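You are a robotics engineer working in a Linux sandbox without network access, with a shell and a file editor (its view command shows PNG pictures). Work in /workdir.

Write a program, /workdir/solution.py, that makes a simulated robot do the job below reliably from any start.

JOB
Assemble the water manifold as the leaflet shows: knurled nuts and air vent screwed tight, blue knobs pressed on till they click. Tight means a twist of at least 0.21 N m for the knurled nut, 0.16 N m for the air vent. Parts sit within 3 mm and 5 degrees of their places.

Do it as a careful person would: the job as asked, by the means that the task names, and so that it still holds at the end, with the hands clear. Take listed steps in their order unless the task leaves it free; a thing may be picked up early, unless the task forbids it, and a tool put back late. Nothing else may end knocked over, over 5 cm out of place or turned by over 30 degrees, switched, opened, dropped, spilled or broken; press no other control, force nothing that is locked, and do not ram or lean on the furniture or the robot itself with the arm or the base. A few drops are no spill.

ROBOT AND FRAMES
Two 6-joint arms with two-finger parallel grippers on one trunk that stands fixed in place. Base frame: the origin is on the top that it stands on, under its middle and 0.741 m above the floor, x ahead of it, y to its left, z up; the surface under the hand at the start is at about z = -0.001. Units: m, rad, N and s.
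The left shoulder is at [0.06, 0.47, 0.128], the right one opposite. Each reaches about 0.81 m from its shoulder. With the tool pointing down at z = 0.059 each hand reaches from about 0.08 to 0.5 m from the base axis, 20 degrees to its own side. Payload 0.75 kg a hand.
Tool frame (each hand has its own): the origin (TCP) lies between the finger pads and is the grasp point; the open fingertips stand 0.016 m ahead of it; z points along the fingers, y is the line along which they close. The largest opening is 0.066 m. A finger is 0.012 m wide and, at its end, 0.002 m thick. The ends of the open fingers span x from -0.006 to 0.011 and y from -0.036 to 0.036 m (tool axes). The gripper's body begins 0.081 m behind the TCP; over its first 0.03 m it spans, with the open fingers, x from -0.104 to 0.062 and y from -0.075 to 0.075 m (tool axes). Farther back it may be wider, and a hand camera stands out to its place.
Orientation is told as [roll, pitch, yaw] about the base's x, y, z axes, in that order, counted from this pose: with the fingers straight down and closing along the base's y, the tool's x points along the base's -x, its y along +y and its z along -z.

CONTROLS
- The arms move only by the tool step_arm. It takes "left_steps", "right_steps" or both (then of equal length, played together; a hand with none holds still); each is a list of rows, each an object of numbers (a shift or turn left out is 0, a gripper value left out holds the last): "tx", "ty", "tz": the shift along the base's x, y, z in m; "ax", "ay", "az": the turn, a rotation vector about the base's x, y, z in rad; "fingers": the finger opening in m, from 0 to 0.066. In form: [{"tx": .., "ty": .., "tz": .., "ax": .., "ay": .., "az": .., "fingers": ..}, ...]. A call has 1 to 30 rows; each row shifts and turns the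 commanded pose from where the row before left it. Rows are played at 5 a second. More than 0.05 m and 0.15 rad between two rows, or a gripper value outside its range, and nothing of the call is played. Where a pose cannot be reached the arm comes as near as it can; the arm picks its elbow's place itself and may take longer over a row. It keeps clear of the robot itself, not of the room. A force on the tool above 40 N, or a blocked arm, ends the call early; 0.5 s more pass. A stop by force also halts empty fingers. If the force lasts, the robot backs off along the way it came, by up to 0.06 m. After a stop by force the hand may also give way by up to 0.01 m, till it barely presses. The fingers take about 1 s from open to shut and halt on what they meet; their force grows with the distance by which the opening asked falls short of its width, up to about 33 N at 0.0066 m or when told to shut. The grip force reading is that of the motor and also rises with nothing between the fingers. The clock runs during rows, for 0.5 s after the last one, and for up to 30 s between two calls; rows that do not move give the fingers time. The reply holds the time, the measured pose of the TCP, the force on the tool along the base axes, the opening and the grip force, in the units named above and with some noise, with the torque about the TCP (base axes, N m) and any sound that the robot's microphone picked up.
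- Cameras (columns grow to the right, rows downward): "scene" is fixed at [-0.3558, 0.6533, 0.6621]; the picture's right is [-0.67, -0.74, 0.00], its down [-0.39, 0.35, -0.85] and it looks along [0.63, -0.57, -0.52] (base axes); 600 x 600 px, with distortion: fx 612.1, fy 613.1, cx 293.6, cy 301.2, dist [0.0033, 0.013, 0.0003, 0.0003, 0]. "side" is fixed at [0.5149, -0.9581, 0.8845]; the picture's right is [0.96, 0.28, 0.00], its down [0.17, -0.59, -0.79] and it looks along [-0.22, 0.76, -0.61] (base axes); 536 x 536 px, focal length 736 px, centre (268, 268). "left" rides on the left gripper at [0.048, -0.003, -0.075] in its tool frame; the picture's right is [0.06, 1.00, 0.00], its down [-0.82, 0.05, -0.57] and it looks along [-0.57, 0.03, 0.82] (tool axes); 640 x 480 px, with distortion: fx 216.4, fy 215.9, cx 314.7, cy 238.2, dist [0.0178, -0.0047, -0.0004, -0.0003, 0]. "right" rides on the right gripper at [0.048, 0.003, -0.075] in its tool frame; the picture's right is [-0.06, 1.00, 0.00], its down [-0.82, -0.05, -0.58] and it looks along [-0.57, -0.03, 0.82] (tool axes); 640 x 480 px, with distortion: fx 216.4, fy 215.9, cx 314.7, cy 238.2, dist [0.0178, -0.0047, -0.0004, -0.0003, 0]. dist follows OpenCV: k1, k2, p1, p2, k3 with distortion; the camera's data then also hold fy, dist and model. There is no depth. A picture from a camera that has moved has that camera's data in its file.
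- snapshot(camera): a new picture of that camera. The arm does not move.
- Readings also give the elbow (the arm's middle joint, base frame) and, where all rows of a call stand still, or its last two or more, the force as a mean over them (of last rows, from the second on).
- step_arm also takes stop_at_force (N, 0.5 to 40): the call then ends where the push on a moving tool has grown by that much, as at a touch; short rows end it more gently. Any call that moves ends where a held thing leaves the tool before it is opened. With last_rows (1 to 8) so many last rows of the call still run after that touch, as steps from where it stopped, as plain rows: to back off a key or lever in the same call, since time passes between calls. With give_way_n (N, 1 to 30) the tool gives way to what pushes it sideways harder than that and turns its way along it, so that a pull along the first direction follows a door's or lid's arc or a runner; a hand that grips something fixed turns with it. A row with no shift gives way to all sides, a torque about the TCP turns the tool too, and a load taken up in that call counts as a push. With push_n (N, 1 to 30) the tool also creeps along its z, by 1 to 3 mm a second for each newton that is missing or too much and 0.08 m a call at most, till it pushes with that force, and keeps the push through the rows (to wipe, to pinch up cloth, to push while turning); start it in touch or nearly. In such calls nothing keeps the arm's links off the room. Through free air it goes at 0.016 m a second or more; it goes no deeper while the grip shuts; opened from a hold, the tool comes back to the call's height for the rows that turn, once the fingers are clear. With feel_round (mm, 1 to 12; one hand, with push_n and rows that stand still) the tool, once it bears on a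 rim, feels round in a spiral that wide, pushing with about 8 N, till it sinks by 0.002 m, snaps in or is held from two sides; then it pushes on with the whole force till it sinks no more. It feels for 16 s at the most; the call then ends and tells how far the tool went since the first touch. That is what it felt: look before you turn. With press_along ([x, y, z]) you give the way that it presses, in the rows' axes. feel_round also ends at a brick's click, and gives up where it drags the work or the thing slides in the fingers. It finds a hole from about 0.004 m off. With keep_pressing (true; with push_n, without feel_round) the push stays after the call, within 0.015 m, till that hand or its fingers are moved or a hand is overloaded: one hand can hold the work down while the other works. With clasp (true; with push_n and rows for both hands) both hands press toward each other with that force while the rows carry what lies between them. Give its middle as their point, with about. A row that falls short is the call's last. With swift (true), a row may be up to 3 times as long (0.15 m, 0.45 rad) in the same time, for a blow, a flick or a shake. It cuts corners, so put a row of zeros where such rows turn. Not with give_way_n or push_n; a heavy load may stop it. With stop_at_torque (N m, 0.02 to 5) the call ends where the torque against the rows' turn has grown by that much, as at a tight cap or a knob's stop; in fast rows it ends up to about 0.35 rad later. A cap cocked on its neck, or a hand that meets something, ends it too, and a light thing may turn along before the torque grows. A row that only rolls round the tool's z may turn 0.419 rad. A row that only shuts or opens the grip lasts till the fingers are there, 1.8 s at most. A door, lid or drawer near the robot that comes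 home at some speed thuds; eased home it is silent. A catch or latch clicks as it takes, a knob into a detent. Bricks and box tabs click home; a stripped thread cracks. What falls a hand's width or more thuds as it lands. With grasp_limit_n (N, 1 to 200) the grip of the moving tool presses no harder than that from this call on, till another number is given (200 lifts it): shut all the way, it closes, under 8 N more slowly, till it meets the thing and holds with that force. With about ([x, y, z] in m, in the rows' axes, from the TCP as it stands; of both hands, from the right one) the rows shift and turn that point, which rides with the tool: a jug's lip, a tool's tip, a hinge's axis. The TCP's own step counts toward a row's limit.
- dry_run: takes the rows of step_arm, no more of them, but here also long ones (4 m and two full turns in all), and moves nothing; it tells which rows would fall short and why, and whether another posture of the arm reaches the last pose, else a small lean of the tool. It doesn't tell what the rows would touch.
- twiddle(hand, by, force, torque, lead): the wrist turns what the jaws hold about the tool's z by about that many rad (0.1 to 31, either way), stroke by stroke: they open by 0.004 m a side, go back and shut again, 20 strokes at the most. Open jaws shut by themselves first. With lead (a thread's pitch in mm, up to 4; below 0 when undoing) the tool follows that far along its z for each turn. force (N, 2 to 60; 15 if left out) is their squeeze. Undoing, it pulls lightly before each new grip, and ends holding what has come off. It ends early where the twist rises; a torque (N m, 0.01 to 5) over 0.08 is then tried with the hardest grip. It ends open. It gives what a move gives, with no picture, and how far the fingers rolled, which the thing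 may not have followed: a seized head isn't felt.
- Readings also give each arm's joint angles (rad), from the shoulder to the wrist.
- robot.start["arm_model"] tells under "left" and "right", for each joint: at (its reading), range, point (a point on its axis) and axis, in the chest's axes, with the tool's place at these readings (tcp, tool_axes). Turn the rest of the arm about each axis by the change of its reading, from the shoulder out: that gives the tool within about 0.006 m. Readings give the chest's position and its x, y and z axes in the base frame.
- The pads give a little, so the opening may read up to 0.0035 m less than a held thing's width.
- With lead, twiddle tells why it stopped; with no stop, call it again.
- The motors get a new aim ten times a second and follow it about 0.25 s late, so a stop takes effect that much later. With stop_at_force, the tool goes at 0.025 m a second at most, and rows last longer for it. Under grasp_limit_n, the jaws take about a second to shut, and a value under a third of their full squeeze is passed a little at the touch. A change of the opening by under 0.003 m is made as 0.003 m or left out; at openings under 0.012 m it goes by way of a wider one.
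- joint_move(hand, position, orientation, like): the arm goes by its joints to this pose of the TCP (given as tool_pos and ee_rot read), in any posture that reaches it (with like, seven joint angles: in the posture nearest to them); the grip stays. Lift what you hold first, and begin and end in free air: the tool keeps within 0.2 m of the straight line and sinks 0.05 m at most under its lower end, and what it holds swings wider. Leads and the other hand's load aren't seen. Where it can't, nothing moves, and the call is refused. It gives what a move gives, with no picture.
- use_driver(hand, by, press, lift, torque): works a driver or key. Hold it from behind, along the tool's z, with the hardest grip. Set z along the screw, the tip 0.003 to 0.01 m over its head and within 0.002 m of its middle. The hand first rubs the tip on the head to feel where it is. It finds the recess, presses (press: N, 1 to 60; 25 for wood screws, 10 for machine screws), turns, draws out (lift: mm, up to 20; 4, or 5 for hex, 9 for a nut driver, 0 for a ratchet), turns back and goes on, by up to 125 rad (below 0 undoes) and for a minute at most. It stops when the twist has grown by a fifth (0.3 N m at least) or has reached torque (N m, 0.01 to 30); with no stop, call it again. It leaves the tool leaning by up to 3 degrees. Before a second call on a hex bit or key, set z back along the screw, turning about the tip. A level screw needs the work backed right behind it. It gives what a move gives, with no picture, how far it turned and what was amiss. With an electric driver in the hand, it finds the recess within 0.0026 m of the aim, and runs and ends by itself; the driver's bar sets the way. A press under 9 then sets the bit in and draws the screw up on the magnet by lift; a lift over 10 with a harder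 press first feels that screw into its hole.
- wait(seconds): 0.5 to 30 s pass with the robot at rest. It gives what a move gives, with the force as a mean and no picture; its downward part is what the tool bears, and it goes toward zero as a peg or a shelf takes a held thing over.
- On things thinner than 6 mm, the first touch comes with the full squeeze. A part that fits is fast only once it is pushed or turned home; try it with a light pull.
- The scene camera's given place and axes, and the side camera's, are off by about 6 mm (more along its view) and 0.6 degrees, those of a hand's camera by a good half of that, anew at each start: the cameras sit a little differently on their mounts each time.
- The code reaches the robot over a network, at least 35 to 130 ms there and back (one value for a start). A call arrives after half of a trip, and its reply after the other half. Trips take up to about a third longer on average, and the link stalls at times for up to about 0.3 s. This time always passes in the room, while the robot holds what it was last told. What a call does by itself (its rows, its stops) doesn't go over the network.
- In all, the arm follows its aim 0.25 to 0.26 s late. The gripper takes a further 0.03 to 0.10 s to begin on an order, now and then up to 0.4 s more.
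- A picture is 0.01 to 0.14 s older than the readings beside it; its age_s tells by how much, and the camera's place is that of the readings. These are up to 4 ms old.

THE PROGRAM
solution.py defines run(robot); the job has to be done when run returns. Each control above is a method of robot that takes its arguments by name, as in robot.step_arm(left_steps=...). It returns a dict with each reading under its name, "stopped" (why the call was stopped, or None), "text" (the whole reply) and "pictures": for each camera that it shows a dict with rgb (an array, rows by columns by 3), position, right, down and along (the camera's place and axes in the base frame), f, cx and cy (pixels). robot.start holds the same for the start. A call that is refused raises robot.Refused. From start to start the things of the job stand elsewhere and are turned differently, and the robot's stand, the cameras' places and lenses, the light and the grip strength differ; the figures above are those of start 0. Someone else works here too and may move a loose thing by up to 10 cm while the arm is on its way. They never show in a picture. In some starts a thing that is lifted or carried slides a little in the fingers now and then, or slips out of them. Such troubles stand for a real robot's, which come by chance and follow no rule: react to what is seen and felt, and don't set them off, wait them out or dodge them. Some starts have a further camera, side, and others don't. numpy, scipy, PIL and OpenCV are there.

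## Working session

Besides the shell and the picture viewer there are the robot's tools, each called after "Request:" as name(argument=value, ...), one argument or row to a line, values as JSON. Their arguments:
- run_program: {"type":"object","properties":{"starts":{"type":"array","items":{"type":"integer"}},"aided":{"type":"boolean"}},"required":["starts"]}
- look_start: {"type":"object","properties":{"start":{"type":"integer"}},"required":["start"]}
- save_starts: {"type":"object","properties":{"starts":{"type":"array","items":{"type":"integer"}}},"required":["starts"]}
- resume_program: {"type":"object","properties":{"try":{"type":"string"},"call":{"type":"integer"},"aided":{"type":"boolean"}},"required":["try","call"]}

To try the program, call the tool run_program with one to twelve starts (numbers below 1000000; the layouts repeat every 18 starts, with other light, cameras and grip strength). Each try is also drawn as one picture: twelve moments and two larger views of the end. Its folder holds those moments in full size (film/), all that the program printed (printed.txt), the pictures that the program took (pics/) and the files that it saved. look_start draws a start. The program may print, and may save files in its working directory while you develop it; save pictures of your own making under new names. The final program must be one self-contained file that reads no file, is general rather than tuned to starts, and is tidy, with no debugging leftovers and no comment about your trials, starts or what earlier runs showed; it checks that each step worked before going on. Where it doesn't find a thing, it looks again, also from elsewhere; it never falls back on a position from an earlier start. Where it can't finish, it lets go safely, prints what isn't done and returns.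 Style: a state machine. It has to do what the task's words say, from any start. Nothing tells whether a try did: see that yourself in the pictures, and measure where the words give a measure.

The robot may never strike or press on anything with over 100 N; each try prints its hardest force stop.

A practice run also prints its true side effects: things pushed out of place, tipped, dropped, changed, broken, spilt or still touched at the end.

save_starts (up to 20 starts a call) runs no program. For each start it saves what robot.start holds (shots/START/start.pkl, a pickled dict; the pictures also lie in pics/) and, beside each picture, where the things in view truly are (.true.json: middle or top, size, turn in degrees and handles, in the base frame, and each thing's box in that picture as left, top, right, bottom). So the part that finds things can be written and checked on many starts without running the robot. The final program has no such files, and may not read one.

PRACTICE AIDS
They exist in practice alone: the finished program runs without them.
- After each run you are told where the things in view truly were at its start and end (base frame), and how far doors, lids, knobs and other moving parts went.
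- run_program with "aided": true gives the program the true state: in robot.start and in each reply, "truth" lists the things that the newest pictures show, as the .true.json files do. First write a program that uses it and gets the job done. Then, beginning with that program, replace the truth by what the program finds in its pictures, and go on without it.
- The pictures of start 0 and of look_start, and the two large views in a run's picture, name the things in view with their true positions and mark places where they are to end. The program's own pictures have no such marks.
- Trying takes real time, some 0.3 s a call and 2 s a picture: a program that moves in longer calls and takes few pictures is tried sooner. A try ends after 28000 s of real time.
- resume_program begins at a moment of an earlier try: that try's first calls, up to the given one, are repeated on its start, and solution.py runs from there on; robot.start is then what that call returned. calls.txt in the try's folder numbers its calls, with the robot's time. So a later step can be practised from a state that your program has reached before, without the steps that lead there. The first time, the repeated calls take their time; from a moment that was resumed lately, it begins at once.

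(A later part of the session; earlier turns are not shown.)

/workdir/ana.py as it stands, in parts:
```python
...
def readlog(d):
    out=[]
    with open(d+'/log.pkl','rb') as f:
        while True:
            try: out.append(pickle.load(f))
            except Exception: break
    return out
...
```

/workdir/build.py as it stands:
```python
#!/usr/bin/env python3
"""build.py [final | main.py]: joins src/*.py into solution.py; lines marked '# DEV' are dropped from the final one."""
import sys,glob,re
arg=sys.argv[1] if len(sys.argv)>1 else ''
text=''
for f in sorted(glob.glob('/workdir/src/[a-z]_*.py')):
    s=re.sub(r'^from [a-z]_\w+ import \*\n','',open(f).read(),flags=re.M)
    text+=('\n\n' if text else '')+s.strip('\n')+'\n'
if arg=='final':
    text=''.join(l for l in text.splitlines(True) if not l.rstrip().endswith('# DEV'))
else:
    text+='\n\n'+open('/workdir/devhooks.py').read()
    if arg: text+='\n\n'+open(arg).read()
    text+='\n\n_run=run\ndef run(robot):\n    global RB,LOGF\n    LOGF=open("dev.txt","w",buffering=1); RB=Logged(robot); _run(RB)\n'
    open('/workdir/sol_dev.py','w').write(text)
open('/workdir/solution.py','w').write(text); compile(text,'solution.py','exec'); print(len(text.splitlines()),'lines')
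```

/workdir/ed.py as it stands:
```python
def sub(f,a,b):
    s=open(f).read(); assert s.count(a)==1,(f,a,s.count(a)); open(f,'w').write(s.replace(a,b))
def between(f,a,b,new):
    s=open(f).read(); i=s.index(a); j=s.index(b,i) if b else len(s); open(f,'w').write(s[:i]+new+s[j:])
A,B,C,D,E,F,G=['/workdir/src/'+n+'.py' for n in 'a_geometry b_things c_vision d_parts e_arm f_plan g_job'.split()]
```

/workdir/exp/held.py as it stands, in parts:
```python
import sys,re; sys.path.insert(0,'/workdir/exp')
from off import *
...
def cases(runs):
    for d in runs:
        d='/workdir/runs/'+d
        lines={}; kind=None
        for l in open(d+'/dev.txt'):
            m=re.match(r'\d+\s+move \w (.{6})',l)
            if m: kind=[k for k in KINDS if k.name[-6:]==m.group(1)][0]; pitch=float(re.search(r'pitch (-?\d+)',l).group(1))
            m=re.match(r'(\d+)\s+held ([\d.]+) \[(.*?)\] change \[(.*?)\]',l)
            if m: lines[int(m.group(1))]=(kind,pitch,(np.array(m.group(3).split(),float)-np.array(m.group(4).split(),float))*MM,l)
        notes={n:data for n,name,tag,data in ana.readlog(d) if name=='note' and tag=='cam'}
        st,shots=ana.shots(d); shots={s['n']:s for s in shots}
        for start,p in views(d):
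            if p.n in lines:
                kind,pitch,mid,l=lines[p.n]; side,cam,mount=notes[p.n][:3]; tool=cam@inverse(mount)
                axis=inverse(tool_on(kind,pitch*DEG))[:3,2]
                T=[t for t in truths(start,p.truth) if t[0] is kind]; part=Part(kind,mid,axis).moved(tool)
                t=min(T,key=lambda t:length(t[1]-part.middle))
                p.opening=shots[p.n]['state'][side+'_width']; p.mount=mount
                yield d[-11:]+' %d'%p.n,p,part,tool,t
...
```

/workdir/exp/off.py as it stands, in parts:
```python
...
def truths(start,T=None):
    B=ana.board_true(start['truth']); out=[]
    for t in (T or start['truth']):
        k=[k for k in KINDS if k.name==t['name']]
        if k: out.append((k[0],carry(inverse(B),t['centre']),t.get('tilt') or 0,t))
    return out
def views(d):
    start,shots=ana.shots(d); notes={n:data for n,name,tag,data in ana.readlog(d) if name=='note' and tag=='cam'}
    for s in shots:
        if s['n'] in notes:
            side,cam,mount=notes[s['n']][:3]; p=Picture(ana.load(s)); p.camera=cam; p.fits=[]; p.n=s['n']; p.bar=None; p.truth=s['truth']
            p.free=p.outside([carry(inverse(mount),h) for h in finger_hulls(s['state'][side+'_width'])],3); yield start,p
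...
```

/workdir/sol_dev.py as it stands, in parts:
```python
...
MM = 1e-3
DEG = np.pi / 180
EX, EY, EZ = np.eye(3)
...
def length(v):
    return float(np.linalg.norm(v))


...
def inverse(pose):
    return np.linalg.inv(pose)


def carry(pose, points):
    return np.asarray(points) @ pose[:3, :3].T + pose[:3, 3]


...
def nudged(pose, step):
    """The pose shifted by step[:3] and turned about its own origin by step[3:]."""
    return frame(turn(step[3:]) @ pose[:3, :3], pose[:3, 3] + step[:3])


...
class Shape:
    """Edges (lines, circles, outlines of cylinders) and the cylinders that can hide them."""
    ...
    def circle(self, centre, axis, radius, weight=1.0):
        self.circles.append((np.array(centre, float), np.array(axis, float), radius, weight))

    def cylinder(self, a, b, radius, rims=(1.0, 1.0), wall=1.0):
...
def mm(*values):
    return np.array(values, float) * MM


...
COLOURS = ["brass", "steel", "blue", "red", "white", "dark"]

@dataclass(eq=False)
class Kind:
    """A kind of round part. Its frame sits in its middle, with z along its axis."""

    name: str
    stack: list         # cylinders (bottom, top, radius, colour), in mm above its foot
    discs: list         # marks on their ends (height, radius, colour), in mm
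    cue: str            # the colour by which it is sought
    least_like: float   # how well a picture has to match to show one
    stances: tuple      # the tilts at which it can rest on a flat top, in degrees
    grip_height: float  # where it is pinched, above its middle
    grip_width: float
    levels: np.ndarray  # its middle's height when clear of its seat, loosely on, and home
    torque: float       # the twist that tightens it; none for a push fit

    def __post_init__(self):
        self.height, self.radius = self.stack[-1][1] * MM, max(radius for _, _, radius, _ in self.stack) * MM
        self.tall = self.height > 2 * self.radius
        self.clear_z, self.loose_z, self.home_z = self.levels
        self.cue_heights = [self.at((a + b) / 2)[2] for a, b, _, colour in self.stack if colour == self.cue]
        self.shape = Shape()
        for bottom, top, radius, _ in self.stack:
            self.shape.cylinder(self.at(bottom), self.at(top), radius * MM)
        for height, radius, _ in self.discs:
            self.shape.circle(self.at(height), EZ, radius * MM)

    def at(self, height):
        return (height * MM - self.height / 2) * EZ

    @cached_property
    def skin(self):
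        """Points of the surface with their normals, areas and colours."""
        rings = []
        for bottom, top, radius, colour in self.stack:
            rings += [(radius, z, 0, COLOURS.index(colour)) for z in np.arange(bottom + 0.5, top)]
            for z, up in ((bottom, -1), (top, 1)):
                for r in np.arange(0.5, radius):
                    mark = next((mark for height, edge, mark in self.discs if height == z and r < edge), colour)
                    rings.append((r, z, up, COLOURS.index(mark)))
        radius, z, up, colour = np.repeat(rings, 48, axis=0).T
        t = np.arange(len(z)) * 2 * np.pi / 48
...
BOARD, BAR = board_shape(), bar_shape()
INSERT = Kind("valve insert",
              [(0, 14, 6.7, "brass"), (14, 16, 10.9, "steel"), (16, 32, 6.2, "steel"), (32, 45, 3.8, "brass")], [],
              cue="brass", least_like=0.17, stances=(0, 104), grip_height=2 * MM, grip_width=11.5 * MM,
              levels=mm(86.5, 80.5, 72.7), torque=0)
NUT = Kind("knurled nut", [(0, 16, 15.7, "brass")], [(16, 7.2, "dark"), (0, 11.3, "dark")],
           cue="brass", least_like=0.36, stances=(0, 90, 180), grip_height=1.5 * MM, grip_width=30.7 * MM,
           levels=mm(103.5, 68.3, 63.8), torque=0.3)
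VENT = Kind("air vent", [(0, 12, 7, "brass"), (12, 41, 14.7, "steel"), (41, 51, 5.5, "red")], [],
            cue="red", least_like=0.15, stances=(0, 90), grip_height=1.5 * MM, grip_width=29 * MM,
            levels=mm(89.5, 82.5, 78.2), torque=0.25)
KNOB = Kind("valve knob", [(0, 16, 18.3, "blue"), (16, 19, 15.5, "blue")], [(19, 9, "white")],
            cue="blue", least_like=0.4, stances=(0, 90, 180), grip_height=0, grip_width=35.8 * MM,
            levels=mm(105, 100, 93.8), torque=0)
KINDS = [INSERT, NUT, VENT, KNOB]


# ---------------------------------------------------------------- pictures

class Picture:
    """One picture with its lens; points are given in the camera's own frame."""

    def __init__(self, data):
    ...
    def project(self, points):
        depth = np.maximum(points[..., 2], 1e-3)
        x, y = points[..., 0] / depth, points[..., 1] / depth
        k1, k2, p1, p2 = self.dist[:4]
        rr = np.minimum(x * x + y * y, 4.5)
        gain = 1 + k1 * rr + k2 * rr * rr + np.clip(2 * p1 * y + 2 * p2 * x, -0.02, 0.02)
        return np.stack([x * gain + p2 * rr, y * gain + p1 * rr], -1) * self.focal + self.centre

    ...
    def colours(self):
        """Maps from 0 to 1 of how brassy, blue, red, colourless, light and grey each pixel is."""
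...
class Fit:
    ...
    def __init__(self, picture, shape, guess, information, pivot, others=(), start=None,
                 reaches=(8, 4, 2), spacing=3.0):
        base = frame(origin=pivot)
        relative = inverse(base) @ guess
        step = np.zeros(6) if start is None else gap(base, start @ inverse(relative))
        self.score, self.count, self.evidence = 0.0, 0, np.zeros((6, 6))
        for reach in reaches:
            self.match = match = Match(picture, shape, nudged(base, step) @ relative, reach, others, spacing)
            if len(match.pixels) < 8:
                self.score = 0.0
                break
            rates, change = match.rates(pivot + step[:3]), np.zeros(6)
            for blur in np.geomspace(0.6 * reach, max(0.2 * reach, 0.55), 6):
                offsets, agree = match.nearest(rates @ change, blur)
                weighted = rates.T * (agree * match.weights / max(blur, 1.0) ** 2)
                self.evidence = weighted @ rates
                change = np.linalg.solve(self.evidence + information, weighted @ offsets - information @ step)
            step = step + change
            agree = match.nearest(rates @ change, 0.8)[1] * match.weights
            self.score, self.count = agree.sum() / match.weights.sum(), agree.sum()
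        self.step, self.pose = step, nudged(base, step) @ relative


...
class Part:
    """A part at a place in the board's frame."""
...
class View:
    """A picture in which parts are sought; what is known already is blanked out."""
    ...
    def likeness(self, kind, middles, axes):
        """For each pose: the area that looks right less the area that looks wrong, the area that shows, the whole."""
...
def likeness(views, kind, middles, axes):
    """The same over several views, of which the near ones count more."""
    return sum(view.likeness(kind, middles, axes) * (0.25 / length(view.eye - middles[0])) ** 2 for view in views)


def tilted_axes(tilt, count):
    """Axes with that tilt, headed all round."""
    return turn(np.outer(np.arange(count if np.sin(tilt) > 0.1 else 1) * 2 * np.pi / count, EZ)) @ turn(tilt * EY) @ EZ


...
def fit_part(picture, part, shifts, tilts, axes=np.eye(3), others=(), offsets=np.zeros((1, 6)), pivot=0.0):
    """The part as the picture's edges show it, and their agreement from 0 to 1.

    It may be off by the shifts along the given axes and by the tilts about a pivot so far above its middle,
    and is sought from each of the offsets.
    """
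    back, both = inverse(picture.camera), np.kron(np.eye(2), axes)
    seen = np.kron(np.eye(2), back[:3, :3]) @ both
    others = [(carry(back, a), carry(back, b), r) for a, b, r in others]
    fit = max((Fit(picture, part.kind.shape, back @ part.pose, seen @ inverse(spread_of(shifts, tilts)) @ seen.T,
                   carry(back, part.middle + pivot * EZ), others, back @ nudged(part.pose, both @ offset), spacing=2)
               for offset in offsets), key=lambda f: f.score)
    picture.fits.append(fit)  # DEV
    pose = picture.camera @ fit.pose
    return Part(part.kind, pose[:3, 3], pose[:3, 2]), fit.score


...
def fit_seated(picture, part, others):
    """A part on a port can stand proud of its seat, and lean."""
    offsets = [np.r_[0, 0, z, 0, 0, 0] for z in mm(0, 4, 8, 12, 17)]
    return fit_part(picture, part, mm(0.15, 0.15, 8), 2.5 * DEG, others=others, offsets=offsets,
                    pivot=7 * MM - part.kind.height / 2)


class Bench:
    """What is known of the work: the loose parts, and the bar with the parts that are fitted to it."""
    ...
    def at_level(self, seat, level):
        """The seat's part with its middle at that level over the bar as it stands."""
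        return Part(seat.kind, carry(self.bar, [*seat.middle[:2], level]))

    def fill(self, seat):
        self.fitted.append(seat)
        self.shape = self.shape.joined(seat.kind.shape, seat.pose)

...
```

View /workdir/v/a.png

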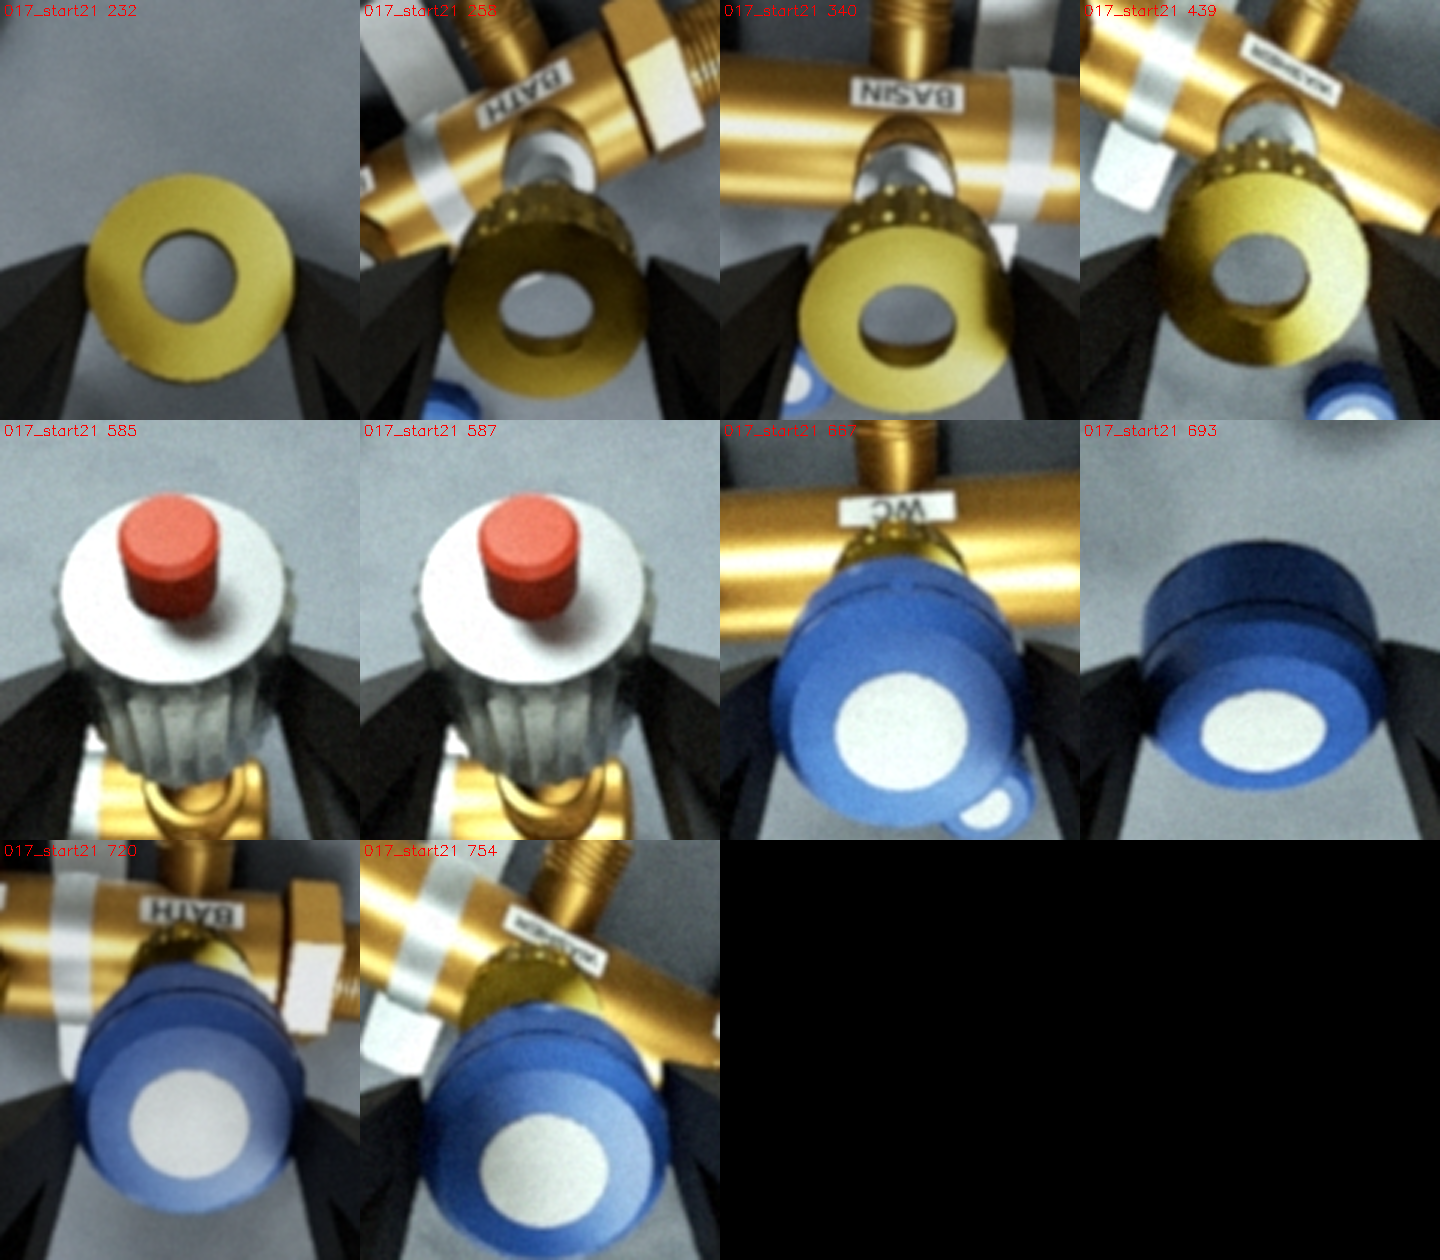

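```bash
cd /workdir && cp -r src src_bak_019 && OMP_NUM_THREADS=1 python3 - <<'EOF'
import sys; sys.path.insert(0,'exp')
import ana
L=ana.readlog('runs/018_start18')
for t in L[0][3]['truth']: print(t['name'],t['size'],t.get('tilt'),t.get('foot_top_z'))
EOF
python3 - <<'EOF'
import sys; sys.path.insert(0,'/workdir')
from ed import *
between(B,'@dataclass(eq=False)','    @cached_property\n    def looks','''@dataclass(eq=False)
class Kind:
    """A kind of round part. Its frame sits in its middle, with z along its axis."""

    name: str
    profile: list       # its outline from foot to top: radius and height in mm, and the colour up to there
    cue: str            # the colour by which it is sought
    least_like: float   # how well a picture has to match to show one
    stances: tuple      # the tilts at which it can rest on a flat top, in degrees
    grip_height: float  # where it is pinched, above its middle
    grip_width: float
    levels: np.ndarray  # its middle's height when clear of its seat, loosely on, and home
    torque: float       # the twist that tightens it; none for a push fit

    def __post_init__(self):
        corners = mm((0, 0), *[corner[:2] for corner in self.profile])
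        self.radius, self.height = corners.max(0)
        self.tall = self.height > 2 * self.radius
        self.clear_z, self.loose_z, self.home_z = self.levels
        corners[:, 1] -= self.height / 2
        self.faces = [(*a, *b, corner[2]) for a, b, corner in zip(corners, corners[1:], self.profile)]
        self.shape, self.cue_heights = Shape(), []
        for r0, z0, r1, z1, colour in self.faces:
            if r1 > 0:
                self.shape.circle(z1 * EZ, EZ, r1)
            if z1 > z0:
                self.shape.cylinder(z0 * EZ, z1 * EZ, min(r0, r1), rims=(0, 0), wall=float(r0 == r1))
            if colour == self.cue and z1 - z0 > 5 * MM:
                self.cue_heights.append((z0 + z1) / 2)

    @cached_property
    def skin(self):
        """Points of the surface with their normals, areas in square mm, and colours."""
        rings = []
        for r0, z0, r1, z1, colour in self.faces:
            width = np.hypot(r1 - r0, z1 - z0)
            count = round(width / MM + 0.5)
            rings += [(r0 + t * (r1 - r0), z0 + t * (z1 - z0), (z1 - z0) / width, (r0 - r1) / width, width / count,
                       COLOURS.index(colour)) for t in (np.arange(count) + 0.5) / count]
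        radius, z, out, up, width, colour = np.repeat(rings, 48, axis=0).T
        t = np.arange(len(z)) * 2 * np.pi / 48
        return (np.c_[radius * np.cos(t), radius * np.sin(t), z], np.c_[out * np.cos(t), out * np.sin(t), up],
                radius * width * 2 * np.pi / 48 / MM ** 2, colour.astype(int))

''')
between(B,'INSERT = Kind(','KINDS =','''INSERT = Kind("valve insert",
              [(5.5, 0, "brass"), (6.8, 1.3, "brass"), (6.8, 5, "brass"), (6.8, 7, "dark"), (6.8, 14, "brass"),
               (10.9, 14, "steel"), (10.9, 16, "steel"), (6.2, 16, "steel"), (6.2, 31, "steel"), (5.3, 32, "steel"),
               (3.9, 32, "steel"), (3.9, 45, "brass"), (3, 46, "brass"), (0, 46, "brass")],
              cue="brass", least_like=0.17, stances=(0, 104), grip_height=1.5 * MM, grip_width=11.5 * MM,
              levels=mm(87, 81, 73), torque=0)
NUT = Kind("knurled nut",
           [(11.3, 0, "dark"), (15.7, 0, "brass"), (15.7, 16, "brass"), (7.2, 16, "brass"), (0, 16, "dark")],
           cue="brass", least_like=0.36, stances=(0, 90, 180), grip_height=1.5 * MM, grip_width=30.7 * MM,
           levels=mm(104, 68.3, 63.8), torque=0.3)
VENT = Kind("air vent",
            [(7, 0, "brass"), (7, 12, "brass"), (14.7, 12, "steel"), (14.7, 41, "steel"), (13.8, 42, "steel"),
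             (5.5, 42, "steel"), (5.5, 52, "red"), (4.5, 53, "red"), (0, 53, "red")],
            cue="red", least_like=0.15, stances=(0, 90), grip_height=0.5 * MM, grip_width=29 * MM,
            levels=mm(90.5, 83.3, 79), torque=0.25)
KNOB = Kind("valve knob",
            [(18.3, 0, "blue"), (18.3, 13, "blue"), (18.3, 16, "blue"), (15.5, 19, "blue"), (9, 19, "blue"),
             (0, 19, "white")],
            cue="blue", least_like=0.4, stances=(0, 90, 180), grip_height=0, grip_width=35.8 * MM,
            levels=mm(105.5, 100, 93.8), torque=0)
''')
EOF
grep -n "\.at(\|\.stack\|\.discs" src/*.py | grep -v np.stack; python3 build.py
cat > exp/dims.py <<'EOF'
import sys,glob; sys.path.insert(0,'/workdir/exp')
from off import *
from held import cases
import dataclasses
sol_dev.QUIET=True
name=sys.argv[1]; kind={'i':INSERT,'v':VENT,'n':NUT,'k':KNOB}[name]
make={'i':lambda p:[(p[0],0),(p[1],p[2]),(p[1],p[3]),(p[1],p[4]),(p[1],p[5]),(p[6],p[5]),(p[6],p[7]),(p[8],p[7]),(p[8],p[9]),(p[10],p[11]),(p[12],p[11]),(p[12],p[13]),(p[14],46),(0,46)],
 'v':lambda p:[(p[0],0),(p[0],p[1]),(p[2],p[1]),(p[2],p[3]),(p[4],p[5]),(p[6],p[5]),(p[6],p[7]),(p[8],53),(0,53)],
 'k':lambda p:[(p[0],0),(p[0],p[1]),(p[0],p[2]),(p[3],p[4]),(p[5],p[4]),(0,p[4])]}[name]
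P=np.array({'i':[5.5,6.8,1.3,5,7,14,10.9,16,6.2,31,5.3,32,3.9,45,3],'v':[7,12,14.7,41,13.8,42,5.5,52,4.5],'k':[18.3,13,16,15.5,19,9]}[name],float)
obs=[]
for d in sorted(glob.glob('runs/01[678]_*')):
    mine=[]
    for start,p in views(d):
        if not p.truth: continue
        T=truths(start,p.truth); seen=set()
        for k,m,tilt,t in T:
            X=carry(inverse(p.camera),m); uv=p.project(X)
            if k is not kind or not(X[2]>0 and 30<uv[0]<610 and 30<uv[1]<450 and length(X)<(.26 if name=='v' else .17)) or not p.free[int(uv[1]),int(uv[0])]: continue
            others=[s for k2,m2,t2,_ in T if m2 is not m and t2<5 and length(m2-m)<.08 for s in Part(k2,m2).solids]
            if any(k2 is not k and KINDS.index(k2)>KINDS.index(k) and length(m2-m)<.04 for k2,m2,_,_ in T): continue
            axis=EZ
            if tilt>3:
                if tilt<60: continue
                A=tilted_axes(tilt*DEG,72); axis=A[View(p,BAR.solids).likeness(kind,np.tile(m,(72,1)),A)[0].argmax()]
            mine.append((length(X)-.05*(tilt>60),p,m,axis,others+BAR.solids))
        for a in('colours','smooth','rgb'): p.__dict__.pop(a,None)
    mine.sort(key=lambda o:o[0]); mine=mine[:5]+mine[5::max(1,len(mine)//4)] if '016' not in d else mine[:1]
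    obs+=mine
def run(P):
    k=dataclasses.replace(kind,profile=[(*c,o[2]) for c,o in zip(make(P),kind.profile)]); out=[]
    for _,p,m,axis,others in obs:
        p.fits=[]; part,s=fit_part(p,Part(k,m,axis),mm(1,1,.7),2*DEG,others=others); f=p.fits[0]
        e=(part.middle-m)/MM; out.append((s,len(f.match.pixels),e@axis,*e))
    return np.array(out)
R=run(P); N=R[:,1]; val=lambda R:(R[:,0]*N).sum()/N.sum()-0.002*np.mean(np.minimum(R[:,5]**2,9))
best=val(R); print(name,len(obs),'start %.3f'%best,flush=True)
for step in(.8,.4,.2):
    for i in range(len(P)):
        for sg in(1,-1):
            moved=False
            for _ in range(3):
                Q=P.copy(); Q[i]+=sg*step; v=val(run(Q))
                if v<=best: break
                P,best,moved=Q,v,True
            if moved: break
    print(step,P,'%.3f'%best,flush=True)
R=run(P); print(name,P,'%.3f'%best,'axial err %.1f sd %.1f'%(np.median(R[:,2]),R[:,2].std()),'scores',np.percentile(R[:,0],[10,50,90]).round(2))
EOF
export OMP_NUM_THREADS=1; (timeout 550 python3 exp/dims.py i > /tmp/i.txt 2>&1 &) ; timeout 270 python3 exp/dims.py v; timeout 270 python3 exp/dims.py k; sleep 5; cat /tmp/i.txt
```

```text
valve insert [0.022, 0.022, 0.046] 0 [0.008, 0.054]
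valve insert [0.022, 0.022, 0.046] 0 [0.008, 0.054]
valve insert [0.022, 0.022, 0.046] 0 [0.008, 0.054]
valve insert [0.022, 0.022, 0.046] 0 [0.008, 0.054]
knurled nut [0.032, 0.032, 0.016] 0 [0.008, 0.024]
valve knob [0.038, 0.038, 0.019] 0 [0.008, 0.027]
knurled nut [0.032, 0.032, 0.016] 0 [0.008, 0.024]
valve knob [0.038, 0.038, 0.019] 0 [0.008, 0.027]
knurled nut [0.032, 0.032, 0.016] 0 [0.008, 0.024]
valve knob [0.038, 0.038, 0.019] 0 [0.008, 0.027]
knurled nut [0.032, 0.032, 0.016] 0 [0.008, 0.024]
valve knob [0.038, 0.038, 0.019] 0 [0.008, 0.027]
air vent [0.03, 0.03, 0.053] 108 [-0.006, 0.043]
manifold bar [0.308, 0.1, 0.064] 0 [0.008, 0.072]
water manifold board [0.58, 0.3, 0.016] 0 [0.0, 0.016]
water manifold leaflet [0.42, 0.193, 0.265] 0 [0.0, 0.265]
1778 lines
v 13 start 0.497
0.8 [ 7.  13.6 14.7 41.  13.8 43.6  5.5 51.2  4.5] 0.536
0.4 [ 6.6 13.6 15.1 41.  13.4 43.6  5.5 51.6  4.9] 0.597
0.2 [ 6.6 13.8 15.1 41.  13.4 43.8  5.5 51.6  4.7] 0.602
v [ 6.6 13.8 15.1 41.  13.4 43.8  5.5 51.6  4.7] 0.602 axial err -0.5 sd 0.9 scores [0.46 0.56 0.73]
k 19 start 0.644
0.8 [18.3 15.4 15.2 15.5 19.   9. ] 0.701
0.4 [18.3 15.4 15.6 15.1 19.   9. ] 0.715
0.2 [18.3 15.6 15.6 15.3 19.   9. ] 0.720
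k [18.3 15.6 15.6 15.3 19.   9. ] 0.720 axial err 0.6 sd 0.5 scores [0.63 0.76 0.81]
i 62 start 0.600
```

```bash
sleep 200; cat /tmp/i.txt
```

```text
i 62 start 0.600
0.8 [ 5.5  6.8  2.1  6.6  6.2 15.6 10.9 16.   6.2 32.6  5.3 31.2  3.9 44.2  3. ] 0.656
0.4 [ 5.1  6.8  1.7  6.2  6.2 15.6 10.9 16.   6.2 32.2  5.3 32.   3.9 44.6  3. ] 0.673
0.2 [ 5.3  6.8  1.3  6.   6.  15.6 10.9 16.   6.2 32.2  5.3 32.   3.9 44.4  2.8] 0.676
i [ 5.3  6.8  1.3  6.   6.  15.6 10.9 16.   6.2 32.2  5.3 32.   3.9 44.4  2.8] 0.676 axial err 0.2 sd 0.6 scores [0.56 0.72 0.79]
```

```bash
cd /workdir && python3 - <<'EOF'
from ed import *
between(B,'INSERT = Kind(','              cue="brass", least_like=0.17','''INSERT = Kind("valve insert",
              [(5.3, 0, "brass"), (6.8, 1.5, "brass"), (6.8, 14, "brass"), (10.9, 14, "steel"), (10.9, 16, "steel"),
               (6.2, 16, "steel"), (6.2, 31, "steel"), (5.3, 32, "steel"), (3.9, 32, "steel"), (3.9, 44.5, "brass"),
               (2.9, 46, "brass"), (0, 46, "brass")],
''')
between(B,'VENT = Kind(','            cue="red"','''VENT = Kind("air vent",
            [(6.6, 0, "brass"), (6.6, 13, "brass"), (15, 13, "steel"), (15, 41, "steel"), (13.4, 44, "steel"),
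             (5.5, 44, "steel"), (5.5, 51.8, "red"), (4.6, 53, "red"), (0, 53, "red")],
''')
between(B,'KNOB = Kind(','            cue="blue"','''KNOB = Kind("valve knob",
            [(18.3, 0, "blue"), (18.3, 15.6, "blue"), (15.3, 19, "blue"), (9, 19, "blue"), (0, 19, "white")],
''')
sub(C,'''        self.step, self.pose = step, nudged(base, step) @ relative
''','''        self.step, self.pose, self.surprise = step, nudged(base, step) @ relative, step @ information @ step
''')
EOF
python3 build.py; cat > exp/h3.py <<'EOF'
import sys,glob; sys.path.insert(0,'/workdir/exp')
from held import *
ims=[]
for name,p,part,tool,t in cases([d[5:] for d in sorted(glob.glob('runs/01[78]_*'))]):
    if part.kind is not INSERT and part.kind is not VENT: continue
    un=copy(p); un.free=np.ones_like(p.free); out=[]
    for x,z,pitch in ((0, 0, 0), (4, 2, 0), (-4, -2, 0), (0, 7, 0), (0, 0, 14), (0, 0, -14),(2,-4,0),(-2,4,0)):
        un.fits=[]; got,s=fit_part(un,part,mm(2.5,.4,2.5),np.array([1,5,1])*DEG,tool[:3,:3],offsets=[np.r_[mm(x,0,z),0,pitch*DEG,0]])
        e=tool[:3,:3].T@(got.middle-t[1])/MM; out.append((round(s,2),round(un.fits[0].surprise),round(e[0]),round(e[2])))
    e=tool[:3,:3].T@(part.middle-t[1])/MM
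    print(name[2:],'prior %.0f %.0f|'%(e[0],e[2]),' '.join('%.2f/%d(%d,%d)'%o for o in sorted(set(out),reverse=True)[:5]))
EOF
OMP_NUM_THREADS=1 python3 exp/h3.py
```

```text
1777 lines
7_start18 33 prior -1 1| 0.46/0(-1,0) 0.45/5(-3,5) 0.45/0(-1,0) 0.37/4(-1,3) 0.35/9(1,-1)
7_start18 58 prior 1 1| 0.48/0(1,0) 0.39/5(-1,5) 0.36/12(-6,5) 0.35/9(3,-1) 0.33/5(0,5)
7_start21 36 prior 1 -0| 0.42/0(1,0) 0.39/14(1,7) 0.35/1(2,-2) 0.29/6(0,0) 0.22/6(-4,-1)
7_start21 77 prior 0 1| 0.46/1(0,0) 0.45/1(0,0) 0.43/1(-1,1) 0.37/12(2,-1) 0.27/5(1,6)
7_start21 131 prior 1 -1| 0.43/1(1,0) 0.38/2(1,-1) 0.33/5(3,-2) 0.33/4(3,-2) 0.29/5(1,3)
7_start21 177 prior 2 -2| 0.50/1(2,-2) 0.43/4(-1,0) 0.33/3(3,0) 0.27/11(5,-1)
7_start21 202 prior -0 0| 0.44/0(1,-1) 0.35/8(2,-1) 0.31/4(0,-1) 0.27/10(4,5) 0.25/9(-5,2)
7_start21 585 prior -7 3| 0.74/11(-1,0) 0.73/11(-1,0) 0.26/6(-9,-1) 0.26/4(-3,1) 0.24/5(-7,3)
7_start21 587 prior -3 6| 0.73/9(0,0) 0.68/9(0,0) 0.44/9(0,0) 0.28/5(-1,1) 0.23/19(-1,-4)
7_start23 35 prior 1 0| 0.56/1(0,2) 0.56/1(0,1) 0.46/5(2,1) 0.45/7(0,5) 0.41/17(-6,6)
7_start23 111 prior 1 1| 0.54/0(1,0) 0.38/5(0,4) 0.38/5(-1,1) 0.35/5(3,6) 0.34/6(4,6)
7_start23 138 prior -0 -1| 0.53/2(-1,2) 0.53/2(-1,1) 0.48/5(-2,3) 0.44/3(-1,2) 0.43/8(0,3)
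8_start18 35 prior 1 2| 0.45/1(-1,0) 0.37/20(0,6) 0.32/7(1,1) 0.29/7(7,2) 0.22/9(2,3)
8_start18 37 prior -3 7| 0.46/5(0,2) 0.45/5(0,2) 0.40/10(-3,9) 0.39/5(-7,7) 0.33/3(-2,8)
8_start18 74 prior -0 2| 0.52/0(0,0) 0.44/1(0,0) 0.42/6(2,0) 0.39/3(0,4) 0.34/12(-7,6)
8_start18 98 prior -0 2| 0.49/1(0,0) 0.38/15(-1,4) 0.34/4(1,3) 0.34/4(1,2) 0.29/7(-6,1)
8_start18 238 prior -4 5| 0.43/12(0,-1) 0.43/11(0,-1) 0.39/5(-1,2) 0.25/6(-4,4) 0.19/4(-6,0)
8_start20 34 prior -3 2| 0.59/6(1,-2) 0.56/6(1,-1) 0.30/7(-5,2) 0.29/7(-5,2)
8_start20 55 prior -0 1| 0.63/1(0,-1) 0.62/1(0,-1) 0.45/2(-1,3) 0.43/20(-8,9) 0.43/3(1,-1)
8_start20 95 prior -0 0| 0.61/1(-1,2) 0.60/1(-1,2) 0.48/15(-2,4) 0.48/4(0,2) 0.46/4(0,2)
8_start20 128 prior 1 1| 0.53/1(0,0) 0.53/0(0,0) 0.52/1(0,0) 0.52/0(-1,0) 0.46/11(-2,6)
8_start20 151 prior 1 1| 0.50/2(0,-1) 0.50/1(0,0) 0.44/10(-1,6) 0.38/9(2,-1) 0.38/6(3,7)
8_start23 36 prior -0 -1| 0.55/1(0,1) 0.55/1(-1,1) 0.46/8(-1,5) 0.43/7(0,3) 0.40/9(-2,3)
8_start23 59 prior 0 1| 0.56/1(1,0) 0.43/5(0,4) 0.41/9(-1,3) 0.36/5(3,5) 0.32/5(-5,-1)
8_start23 112 prior -0 1| 0.53/0(0,0) 0.43/9(-3,6) 0.42/8(2,-2) 0.36/8(1,7) 0.33/7(2,7)
8_start23 133 prior -2 1| 0.53/2(-1,-1) 0.53/2(-1,-2) 0.44/10(-7,2) 0.41/10(1,-3) 0.33/4(3,1)
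8_start29 34 prior 1 -0| 0.53/0(0,1) 0.52/0(0,1) 0.47/2(0,2) 0.45/3(-1,1) 0.38/7(1,2)
8_start29 57 prior 0 -1| 0.43/2(0,1) 0.43/2(0,0) 0.37/2(2,-3) 0.33/19(2,-4) 0.32/1(2,-2)
8_start29 59 prior 0 -2| 0.45/3(-1,1) 0.44/3(-1,1) 0.34/1(1,-1) 0.26/6(-5,1) 0.24/3(3,1)
8_start29 99 prior -1 0| 0.49/1(0,0) 0.39/7(2,0) 0.35/4(-1,1) 0.29/8(2,7) 0.27/6(-6,1)
8_start29 129 prior 0 -0| 0.50/1(1,-1) 0.41/2(1,-2) 0.37/10(3,-3) 0.31/7(2,6) 0.31/6(2,5)
8_start29 152 prior 1 -1| 0.46/0(1,-1) 0.37/7(1,-2) 0.34/5(2,-2) 0.30/13(1,7) 0.29/9(4,4)
8_start29 154 prior -1 4| 0.44/3(0,1) 0.39/11(-3,9) 0.34/5(0,5) 0.33/10(2,9) 0.33/6(-6,4)
8_start29 156 prior 1 0| 0.50/0(1,-1) 0.40/15(-6,4) 0.35/2(1,3) 0.34/3(1,1) 0.32/17(4,8)
```

```bash
cd /workdir && python3 - <<'EOF'
from ed import *
sub(D,"for offset in offsets), key=lambda f: f.score)","for offset in offsets), key=lambda f: f.score - 0.008 * f.surprise)")
EOF
python3 build.py; cat > exp/s1.py <<'EOF'
import sys,glob,re; sys.path.insert(0,'/workdir/exp')
from off import *
sol_dev.QUIET=True
ims=[]
for d in sorted(glob.glob('runs/01[78]_*')):
    lines={}
    for l in open(d+'/dev.txt'):
        m=re.match(r'(\d+)\s+CHECK (\w+ \w+)',l)
        if m: lines[int(m.group(1))]=[k for k in KINDS if k.name==m.group(2)][0]
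    notes={n:data for n,name,tag,data in ana.readlog(d) if name=='note' and tag=='cam'}
    for start,p in views(d):
        if p.n not in lines: continue
        kind=lines[p.n]; side,cam,mount,bar=notes[p.n][:4]; tool=cam@inverse(mount)
        b=Bench(); b.bar=bar; T=truths(start,p.truth)
        def there(s):
            h=b.at_level(s,s.kind.home_z); c=[t for t in T if t[0] is s.kind and length(t[1]-h.middle)<.012]; return c[0] if c else None
        seats=sorted([s for s in b.seats if s.kind is kind],key=lambda s:length((s.middle-tool[:3,3])[:2]))
        for s in b.seats:
            if KINDS.index(s.kind)<KINDS.index(kind): b.fill(s)
        out=''
        tests=seats[:2]
        nxt={INSERT:NUT,NUT:KNOB}.get(kind)
        for s in tests+([Part(nxt,seats[0].middle)] if nxt else []):
            if s.kind is nxt: b.fill(seats[0])
            home=b.at_level(s,s.kind.home_z); p.fits=[]; part,score=fit_seated(p,home,b.fixed_solids); t=there(s)
            r,sh,w=View(p,[]).likeness(s.kind,part.middle[None],part.axis[None])[:,0]
            out+=' | %s %s s%.2f like %.2f lev %.1f t%.0f'%(s.kind.name[-4:],'YES %.0f'%(t[1][2]/MM) if t else 'no    ',score,r/max(sh,1),part.middle[2]/MM-bar[2,3]/MM,part.tilt/DEG)
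        print(d[7:],p.n,out)
EOF
OMP_NUM_THREADS=1 python3 exp/s1.py
```

```text
1777 lines
7_start18 43  | sert YES 73 s0.69 like 0.42 lev 73.1 t1 | sert no     s0.19 like -0.66 lev 75.9 t3 |  nut no     s0.21 like -0.02 lev 70.9 t1
7_start18 71  | sert YES 79 s0.65 like 0.42 lev 81.2 t10 | sert YES 73 s0.67 like 0.49 lev 73.3 t1 |  nut no     s0.29 like 0.25 lev 55.5 t1
7_start18 86  | sert YES 78 s0.64 like 0.46 lev 80.7 t8 | sert YES 73 s0.68 like 0.46 lev 72.1 t2 |  nut no     s0.32 like 0.24 lev 53.9 t2
7_start18 100  | sert YES 77 s0.68 like 0.47 lev 79.5 t8 | sert no     s0.28 like -0.77 lev 77.8 t2 |  nut no     s0.36 like 0.25 lev 51.9 t1
7_start18 115  | sert YES 77 s0.67 like 0.49 lev 78.5 t6 | sert YES 73 s0.67 like 0.51 lev 73.3 t1 |  nut no     s0.29 like 0.25 lev 55.0 t1
7_start18 130  | sert YES 76 s0.69 like 0.50 lev 77.6 t6 | sert no     s0.20 like -0.77 lev 77.2 t3 |  nut no     s0.29 like 0.26 lev 54.7 t0
7_start18 145  | sert YES 75 s0.68 like 0.46 lev 76.6 t5 | sert no     s0.23 like -0.85 lev 78.1 t2 |  nut no     s0.32 like 0.23 lev 53.9 t0
7_start18 157  | sert YES 74 s0.69 like 0.48 lev 75.3 t4 | sert YES 73 s0.67 like 0.48 lev 73.1 t1 |  nut no     s0.31 like 0.24 lev 55.1 t0
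7_start18 170  | sert YES 74 s0.67 like 0.48 lev 74.5 t3 | sert no     s0.20 like -0.75 lev 77.6 t2 |  nut no     s0.28 like 0.25 lev 54.7 t1
7_start18 181  | sert YES 74 s0.67 like 0.46 lev 75.3 t2 | sert YES 73 s0.65 like 0.46 lev 73.2 t1 |  nut no     s0.28 like 0.24 lev 56.4 t1
7_start21 46  | sert YES 80 s0.69 like 0.42 lev 81.3 t3 | sert no     s0.18 like -0.78 lev 77.7 t2 |  nut no     s0.25 like 0.20 lev 52.2 t2
7_start21 62  | sert YES 73 s0.63 like 0.41 lev 74.7 t1 | sert no     s0.18 like -0.77 lev 77.2 t2 |  nut no     s0.17 like 0.06 lev 69.5 t1
7_start21 90  | sert YES 75 s0.63 like 0.43 lev 77.1 t3 | sert no     s0.21 like -0.66 lev 77.0 t3 |  nut no     s0.23 like 0.15 lev 68.2 t1
7_start21 105  | sert YES 73 s0.66 like 0.43 lev 75.0 t3 | sert no     s0.23 like -0.82 lev 77.6 t1 |  nut no     s0.21 like 0.18 lev 66.2 t2
7_start21 117  | sert YES 73 s0.66 like 0.43 lev 75.3 t1 | sert no     s0.22 like -0.84 lev 77.5 t2 |  nut no     s0.27 like 0.22 lev 53.1 t1
7_start21 144  | sert YES 75 s0.65 like 0.45 lev 77.9 t4 | sert no     s0.23 like -0.65 lev 76.7 t2 |  nut no     s0.25 like 0.24 lev 55.1 t1
7_start21 160  | sert YES 73 s0.65 like 0.43 lev 74.8 t0 | sert no     s0.19 like -0.80 lev 78.5 t2 |  nut no     s0.24 like 0.28 lev 51.9 t1
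7_start21 212  | sert YES 73 s0.64 like 0.37 lev 73.5 t1 | sert YES 73 s0.66 like 0.45 lev 74.3 t1 |  nut no     s0.31 like 0.22 lev 54.4 t1
7_start21 327  |  nut YES 63 s0.79 like 0.52 lev 64.4 t1 |  nut no     s0.29 like 0.12 lev 68.4 t5 | knob no     s0.15 like -0.62 lev 91.9 t1
7_start21 396  |  nut YES 64 s0.74 like 0.62 lev 64.2 t1 |  nut no     s0.33 like 0.26 lev 67.5 t4 | knob no     s0.12 like -0.66 lev 97.6 t2
7_start21 422  |  nut YES 63 s0.76 like 0.54 lev 64.4 t1 |  nut YES 63 s0.74 like 0.64 lev 64.6 t1 | knob no     s0.15 like -0.62 lev 92.5 t1
7_start21 494  |  nut YES 63 s0.78 like 0.79 lev 64.3 t2 |  nut no     s0.29 like 0.29 lev 69.0 t2 | knob no     s0.17 like -0.78 lev 93.2 t1
7_start21 568  |  nut YES 63 s0.79 like 0.78 lev 64.7 t1 |  nut YES 63 s0.88 like 0.62 lev 64.4 t1 | knob no     s0.16 like -0.85 lev 98.4 t1
7_start21 601  | vent YES 83 s0.72 like 0.28 lev 81.5 t1
7_start21 653  | vent YES 78 s0.72 like 0.30 lev 76.8 t1
7_start21 677  | knob YES 93 s0.79 like 0.70 lev 94.4 t1 | knob no     s0.21 like -0.76 lev 97.3 t5
7_start21 734  | knob YES 93 s0.80 like 0.53 lev 94.2 t2 | knob no     s0.27 like -0.85 lev 114.9 t2
7_start21 767  | knob YES 93 s0.77 like 0.71 lev 94.1 t1 | knob YES 93 s0.78 like 0.57 lev 93.7 t1
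7_start21 792  | knob YES 93 s0.83 like 0.55 lev 94.3 t1 | knob YES 93 s0.60 like 0.89 lev 94.7 t0
7_start23 44  | sert YES 74 s0.73 like 0.43 lev 75.3 t4 | sert no     s0.23 like -0.60 lev 76.2 t3 |  nut no     s0.24 like 0.15 lev 65.0 t0
7_start23 57  | sert YES 74 s0.71 like 0.46 lev 74.7 t3 | sert no     s0.21 like -0.81 lev 78.7 t2 |  nut no     s0.22 like 0.15 lev 66.0 t1
7_start23 72  | sert YES 73 s0.71 like 0.44 lev 75.1 t2 | sert no     s0.35 like -0.74 lev 79.2 t1 |  nut no     s0.29 like -0.08 lev 78.4 t4
7_start23 87  | sert YES 73 s0.70 like 0.43 lev 75.1 t2 | sert no     s0.21 like -0.67 lev 76.3 t3 |  nut no     s0.22 like 0.19 lev 60.8 t2
7_start23 99  | sert YES 73 s0.70 like 0.42 lev 74.4 t1 | sert no     s0.23 like -0.80 lev 78.3 t1 |  nut no     s0.20 like 0.19 lev 62.0 t1
7_start23 121  | sert YES 73 s0.70 like 0.45 lev 72.9 t1 | sert no     s0.22 like -0.64 lev 77.9 t2 |  nut no     s0.26 like 0.22 lev 55.4 t1
7_start23 151  | sert YES 78 s0.72 like 0.47 lev 81.2 t9 | sert no     s0.28 like -0.68 lev 78.3 t2 |  nut no     s0.28 like 0.26 lev 57.7 t2
7_start23 164  | sert YES 77 s0.69 like 0.47 lev 79.8 t7 | sert YES 73 s0.66 like 0.50 lev 73.3 t1 |  nut no     s0.32 like 0.26 lev 50.5 t3
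7_start23 176  | sert YES 77 s0.70 like 0.45 lev 78.1 t8 | sert YES 73 s0.67 like 0.50 lev 73.4 t1 |  nut no     s0.25 like 0.24 lev 57.5 t1
7_start23 191  | sert YES 76 s0.71 like 0.48 lev 78.0 t6 | sert no     s0.25 like -0.79 lev 79.5 t2 |  nut no     s0.28 like 0.25 lev 52.3 t1
7_start23 203  | sert YES 75 s0.70 like 0.49 lev 77.5 t6 | sert no     s0.33 like -0.71 lev 80.2 t3 |  nut no     s0.29 like 0.25 lev 52.9 t1
7_start23 218  | sert YES 75 s0.73 like 0.48 lev 76.7 t5 | sert no     s0.30 like -0.75 lev 78.6 t3 |  nut no     s0.28 like 0.26 lev 53.8 t1
7_start23 230  | sert YES 74 s0.72 like 0.47 lev 75.6 t4 | sert no     s0.26 like -0.73 lev 79.3 t3 |  nut no     s0.31 like 0.25 lev 48.0 t4
7_start23 244  | sert YES 74 s0.72 like 0.49 lev 75.7 t3 | sert no     s0.26 like -0.77 lev 79.2 t2 |  nut no     s0.32 like 0.24 lev 54.0 t1
7_start23 258  | sert YES 74 s0.71 like 0.48 lev 75.0 t3 | sert no     s0.23 like -0.82 lev 79.0 t1 |  nut no     s0.25 like 0.23 lev 50.1 t2
8_start18 44  | sert no     s0.51 like -0.46 lev 70.7 t3 | sert no     s0.20 like -0.87 lev 77.8 t2 |  nut no     s0.25 like 0.27 lev 75.7 t2
8_start18 60  | sert no     s0.51 like -0.12 lev 70.7 t3 | sert no     s0.18 like -0.65 lev 68.5 t1 |  nut no     s0.23 like 0.28 lev 71.1 t1
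8_start18 85  | sert YES 73 s0.70 like 0.44 lev 72.7 t0 | sert no     s0.32 like -0.53 lev 78.2 t2 |  nut no     s0.25 like 0.17 lev 61.1 t2
8_start18 109  | sert YES 73 s0.68 like 0.40 lev 73.0 t1 | sert YES 73 s0.60 like 0.46 lev 74.9 t2 |  nut no     s0.26 like 0.20 lev 58.4 t3
8_start20 69  | sert YES 80 s0.71 like 0.42 lev 79.0 t1 | sert no     s0.37 like -0.59 lev 77.1 t2 |  nut no     s0.38 like 0.22 lev 49.6 t2
8_start20 82  | sert YES 73 s0.70 like 0.42 lev 72.3 t0 | sert no     s0.30 like -0.65 lev 77.6 t1 |  nut no     s0.32 like 0.23 lev 56.4 t2
8_start20 109  | sert YES 73 s0.74 like 0.39 lev 73.6 t0 | sert no     s0.19 like -0.75 lev 74.9 t3 |  nut no     s0.25 like 0.17 lev 61.8 t3
8_start20 140  | sert YES 73 s0.73 like 0.43 lev 73.8 t1 | sert YES 73 s0.74 like 0.50 lev 74.3 t1 |  nut no     s0.36 like 0.21 lev 54.2 t1
8_start20 162  | sert YES 73 s0.70 like 0.44 lev 73.5 t1 | sert YES 73 s0.54 like 0.33 lev 74.3 t1 |  nut no     s0.28 like 0.25 lev 54.0 t0
8_start20 243  |  nut YES 64 s0.88 like 0.57 lev 64.2 t1 |  nut no     s0.35 like 0.24 lev 67.8 t5 | knob no     s0.22 like -0.59 lev 91.7 t2
8_start20 295  |  nut YES 64 s0.85 like 0.61 lev 64.2 t0 |  nut YES 64 s0.79 like 0.69 lev 64.0 t0 | knob no     s0.19 like -0.62 lev 94.3 t2
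8_start23 48  | sert YES 73 s0.71 like 0.37 lev 72.8 t1 | sert no     s0.23 like -0.66 lev 76.2 t3 |  nut no     s0.25 like -0.25 lev 79.0 t2
8_start23 72  | sert YES 73 s0.70 like 0.42 lev 72.9 t1 | sert no     s0.21 like -0.77 lev 77.7 t3 |  nut no     s0.29 like 0.20 lev 54.9 t1
8_start23 122  | sert YES 73 s0.71 like 0.42 lev 73.4 t1 | sert YES 73 s0.66 like 0.47 lev 74.4 t1 |  nut no     s0.23 like 0.23 lev 55.2 t1
8_start23 150  | sert YES 73 s0.66 like 0.40 lev 72.1 t0 | sert YES 73 s0.65 like 0.46 lev 74.2 t1 |  nut no     s0.28 like 0.21 lev 57.8 t2
8_start23 223  |  nut YES 64 s0.88 like 0.49 lev 64.3 t1 |  nut no     s0.35 like 0.06 lev 68.6 t2 | knob no     s0.17 like -0.61 lev 96.2 t1
8_start23 271  |  nut YES 64 s0.84 like 0.57 lev 64.3 t0 |  nut YES 64 s0.86 like 0.59 lev 63.8 t1 | knob no     s0.19 like -0.64 lev 94.4 t4
8_start23 326  |  nut YES 64 s0.84 like 0.65 lev 64.0 t0 |  nut YES 64 s0.85 like 0.63 lev 63.6 t1 | knob no     s0.16 like -0.75 lev 97.1 t2
8_start29 68  | sert YES 80 s0.63 like 0.48 lev 82.0 t3 | sert no     s0.22 like -0.71 lev 76.5 t3 |  nut no     s0.30 like 0.21 lev 53.2 t1
8_start29 81  | sert YES 73 s0.68 like 0.40 lev 73.1 t1 | sert no     s0.18 like -0.90 lev 77.1 t2 |  nut no     s0.20 like -0.11 lev 74.0 t3
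8_start29 112  | sert YES 73 s0.68 like 0.47 lev 72.9 t1 | sert no     s0.29 like -0.45 lev 77.5 t2 |  nut no     s0.26 like 0.24 lev 51.4 t3
8_start29 140  | sert YES 73 s0.70 like 0.44 lev 73.6 t1 | sert no     s0.17 like -0.78 lev 75.5 t1 |  nut no     s0.24 like 0.18 lev 55.9 t0
8_start29 169  | sert YES 73 s0.68 like 0.44 lev 73.7 t1 | sert YES 73 s0.67 like 0.50 lev 74.8 t2 |  nut no     s0.23 like 0.22 lev 56.4 t3
8_start29 270  |  nut YES 63 s0.83 like 0.49 lev 64.2 t0 |  nut no     s0.31 like 0.10 lev 68.6 t2 | knob no     s0.16 like -0.61 lev 94.2 t1
```

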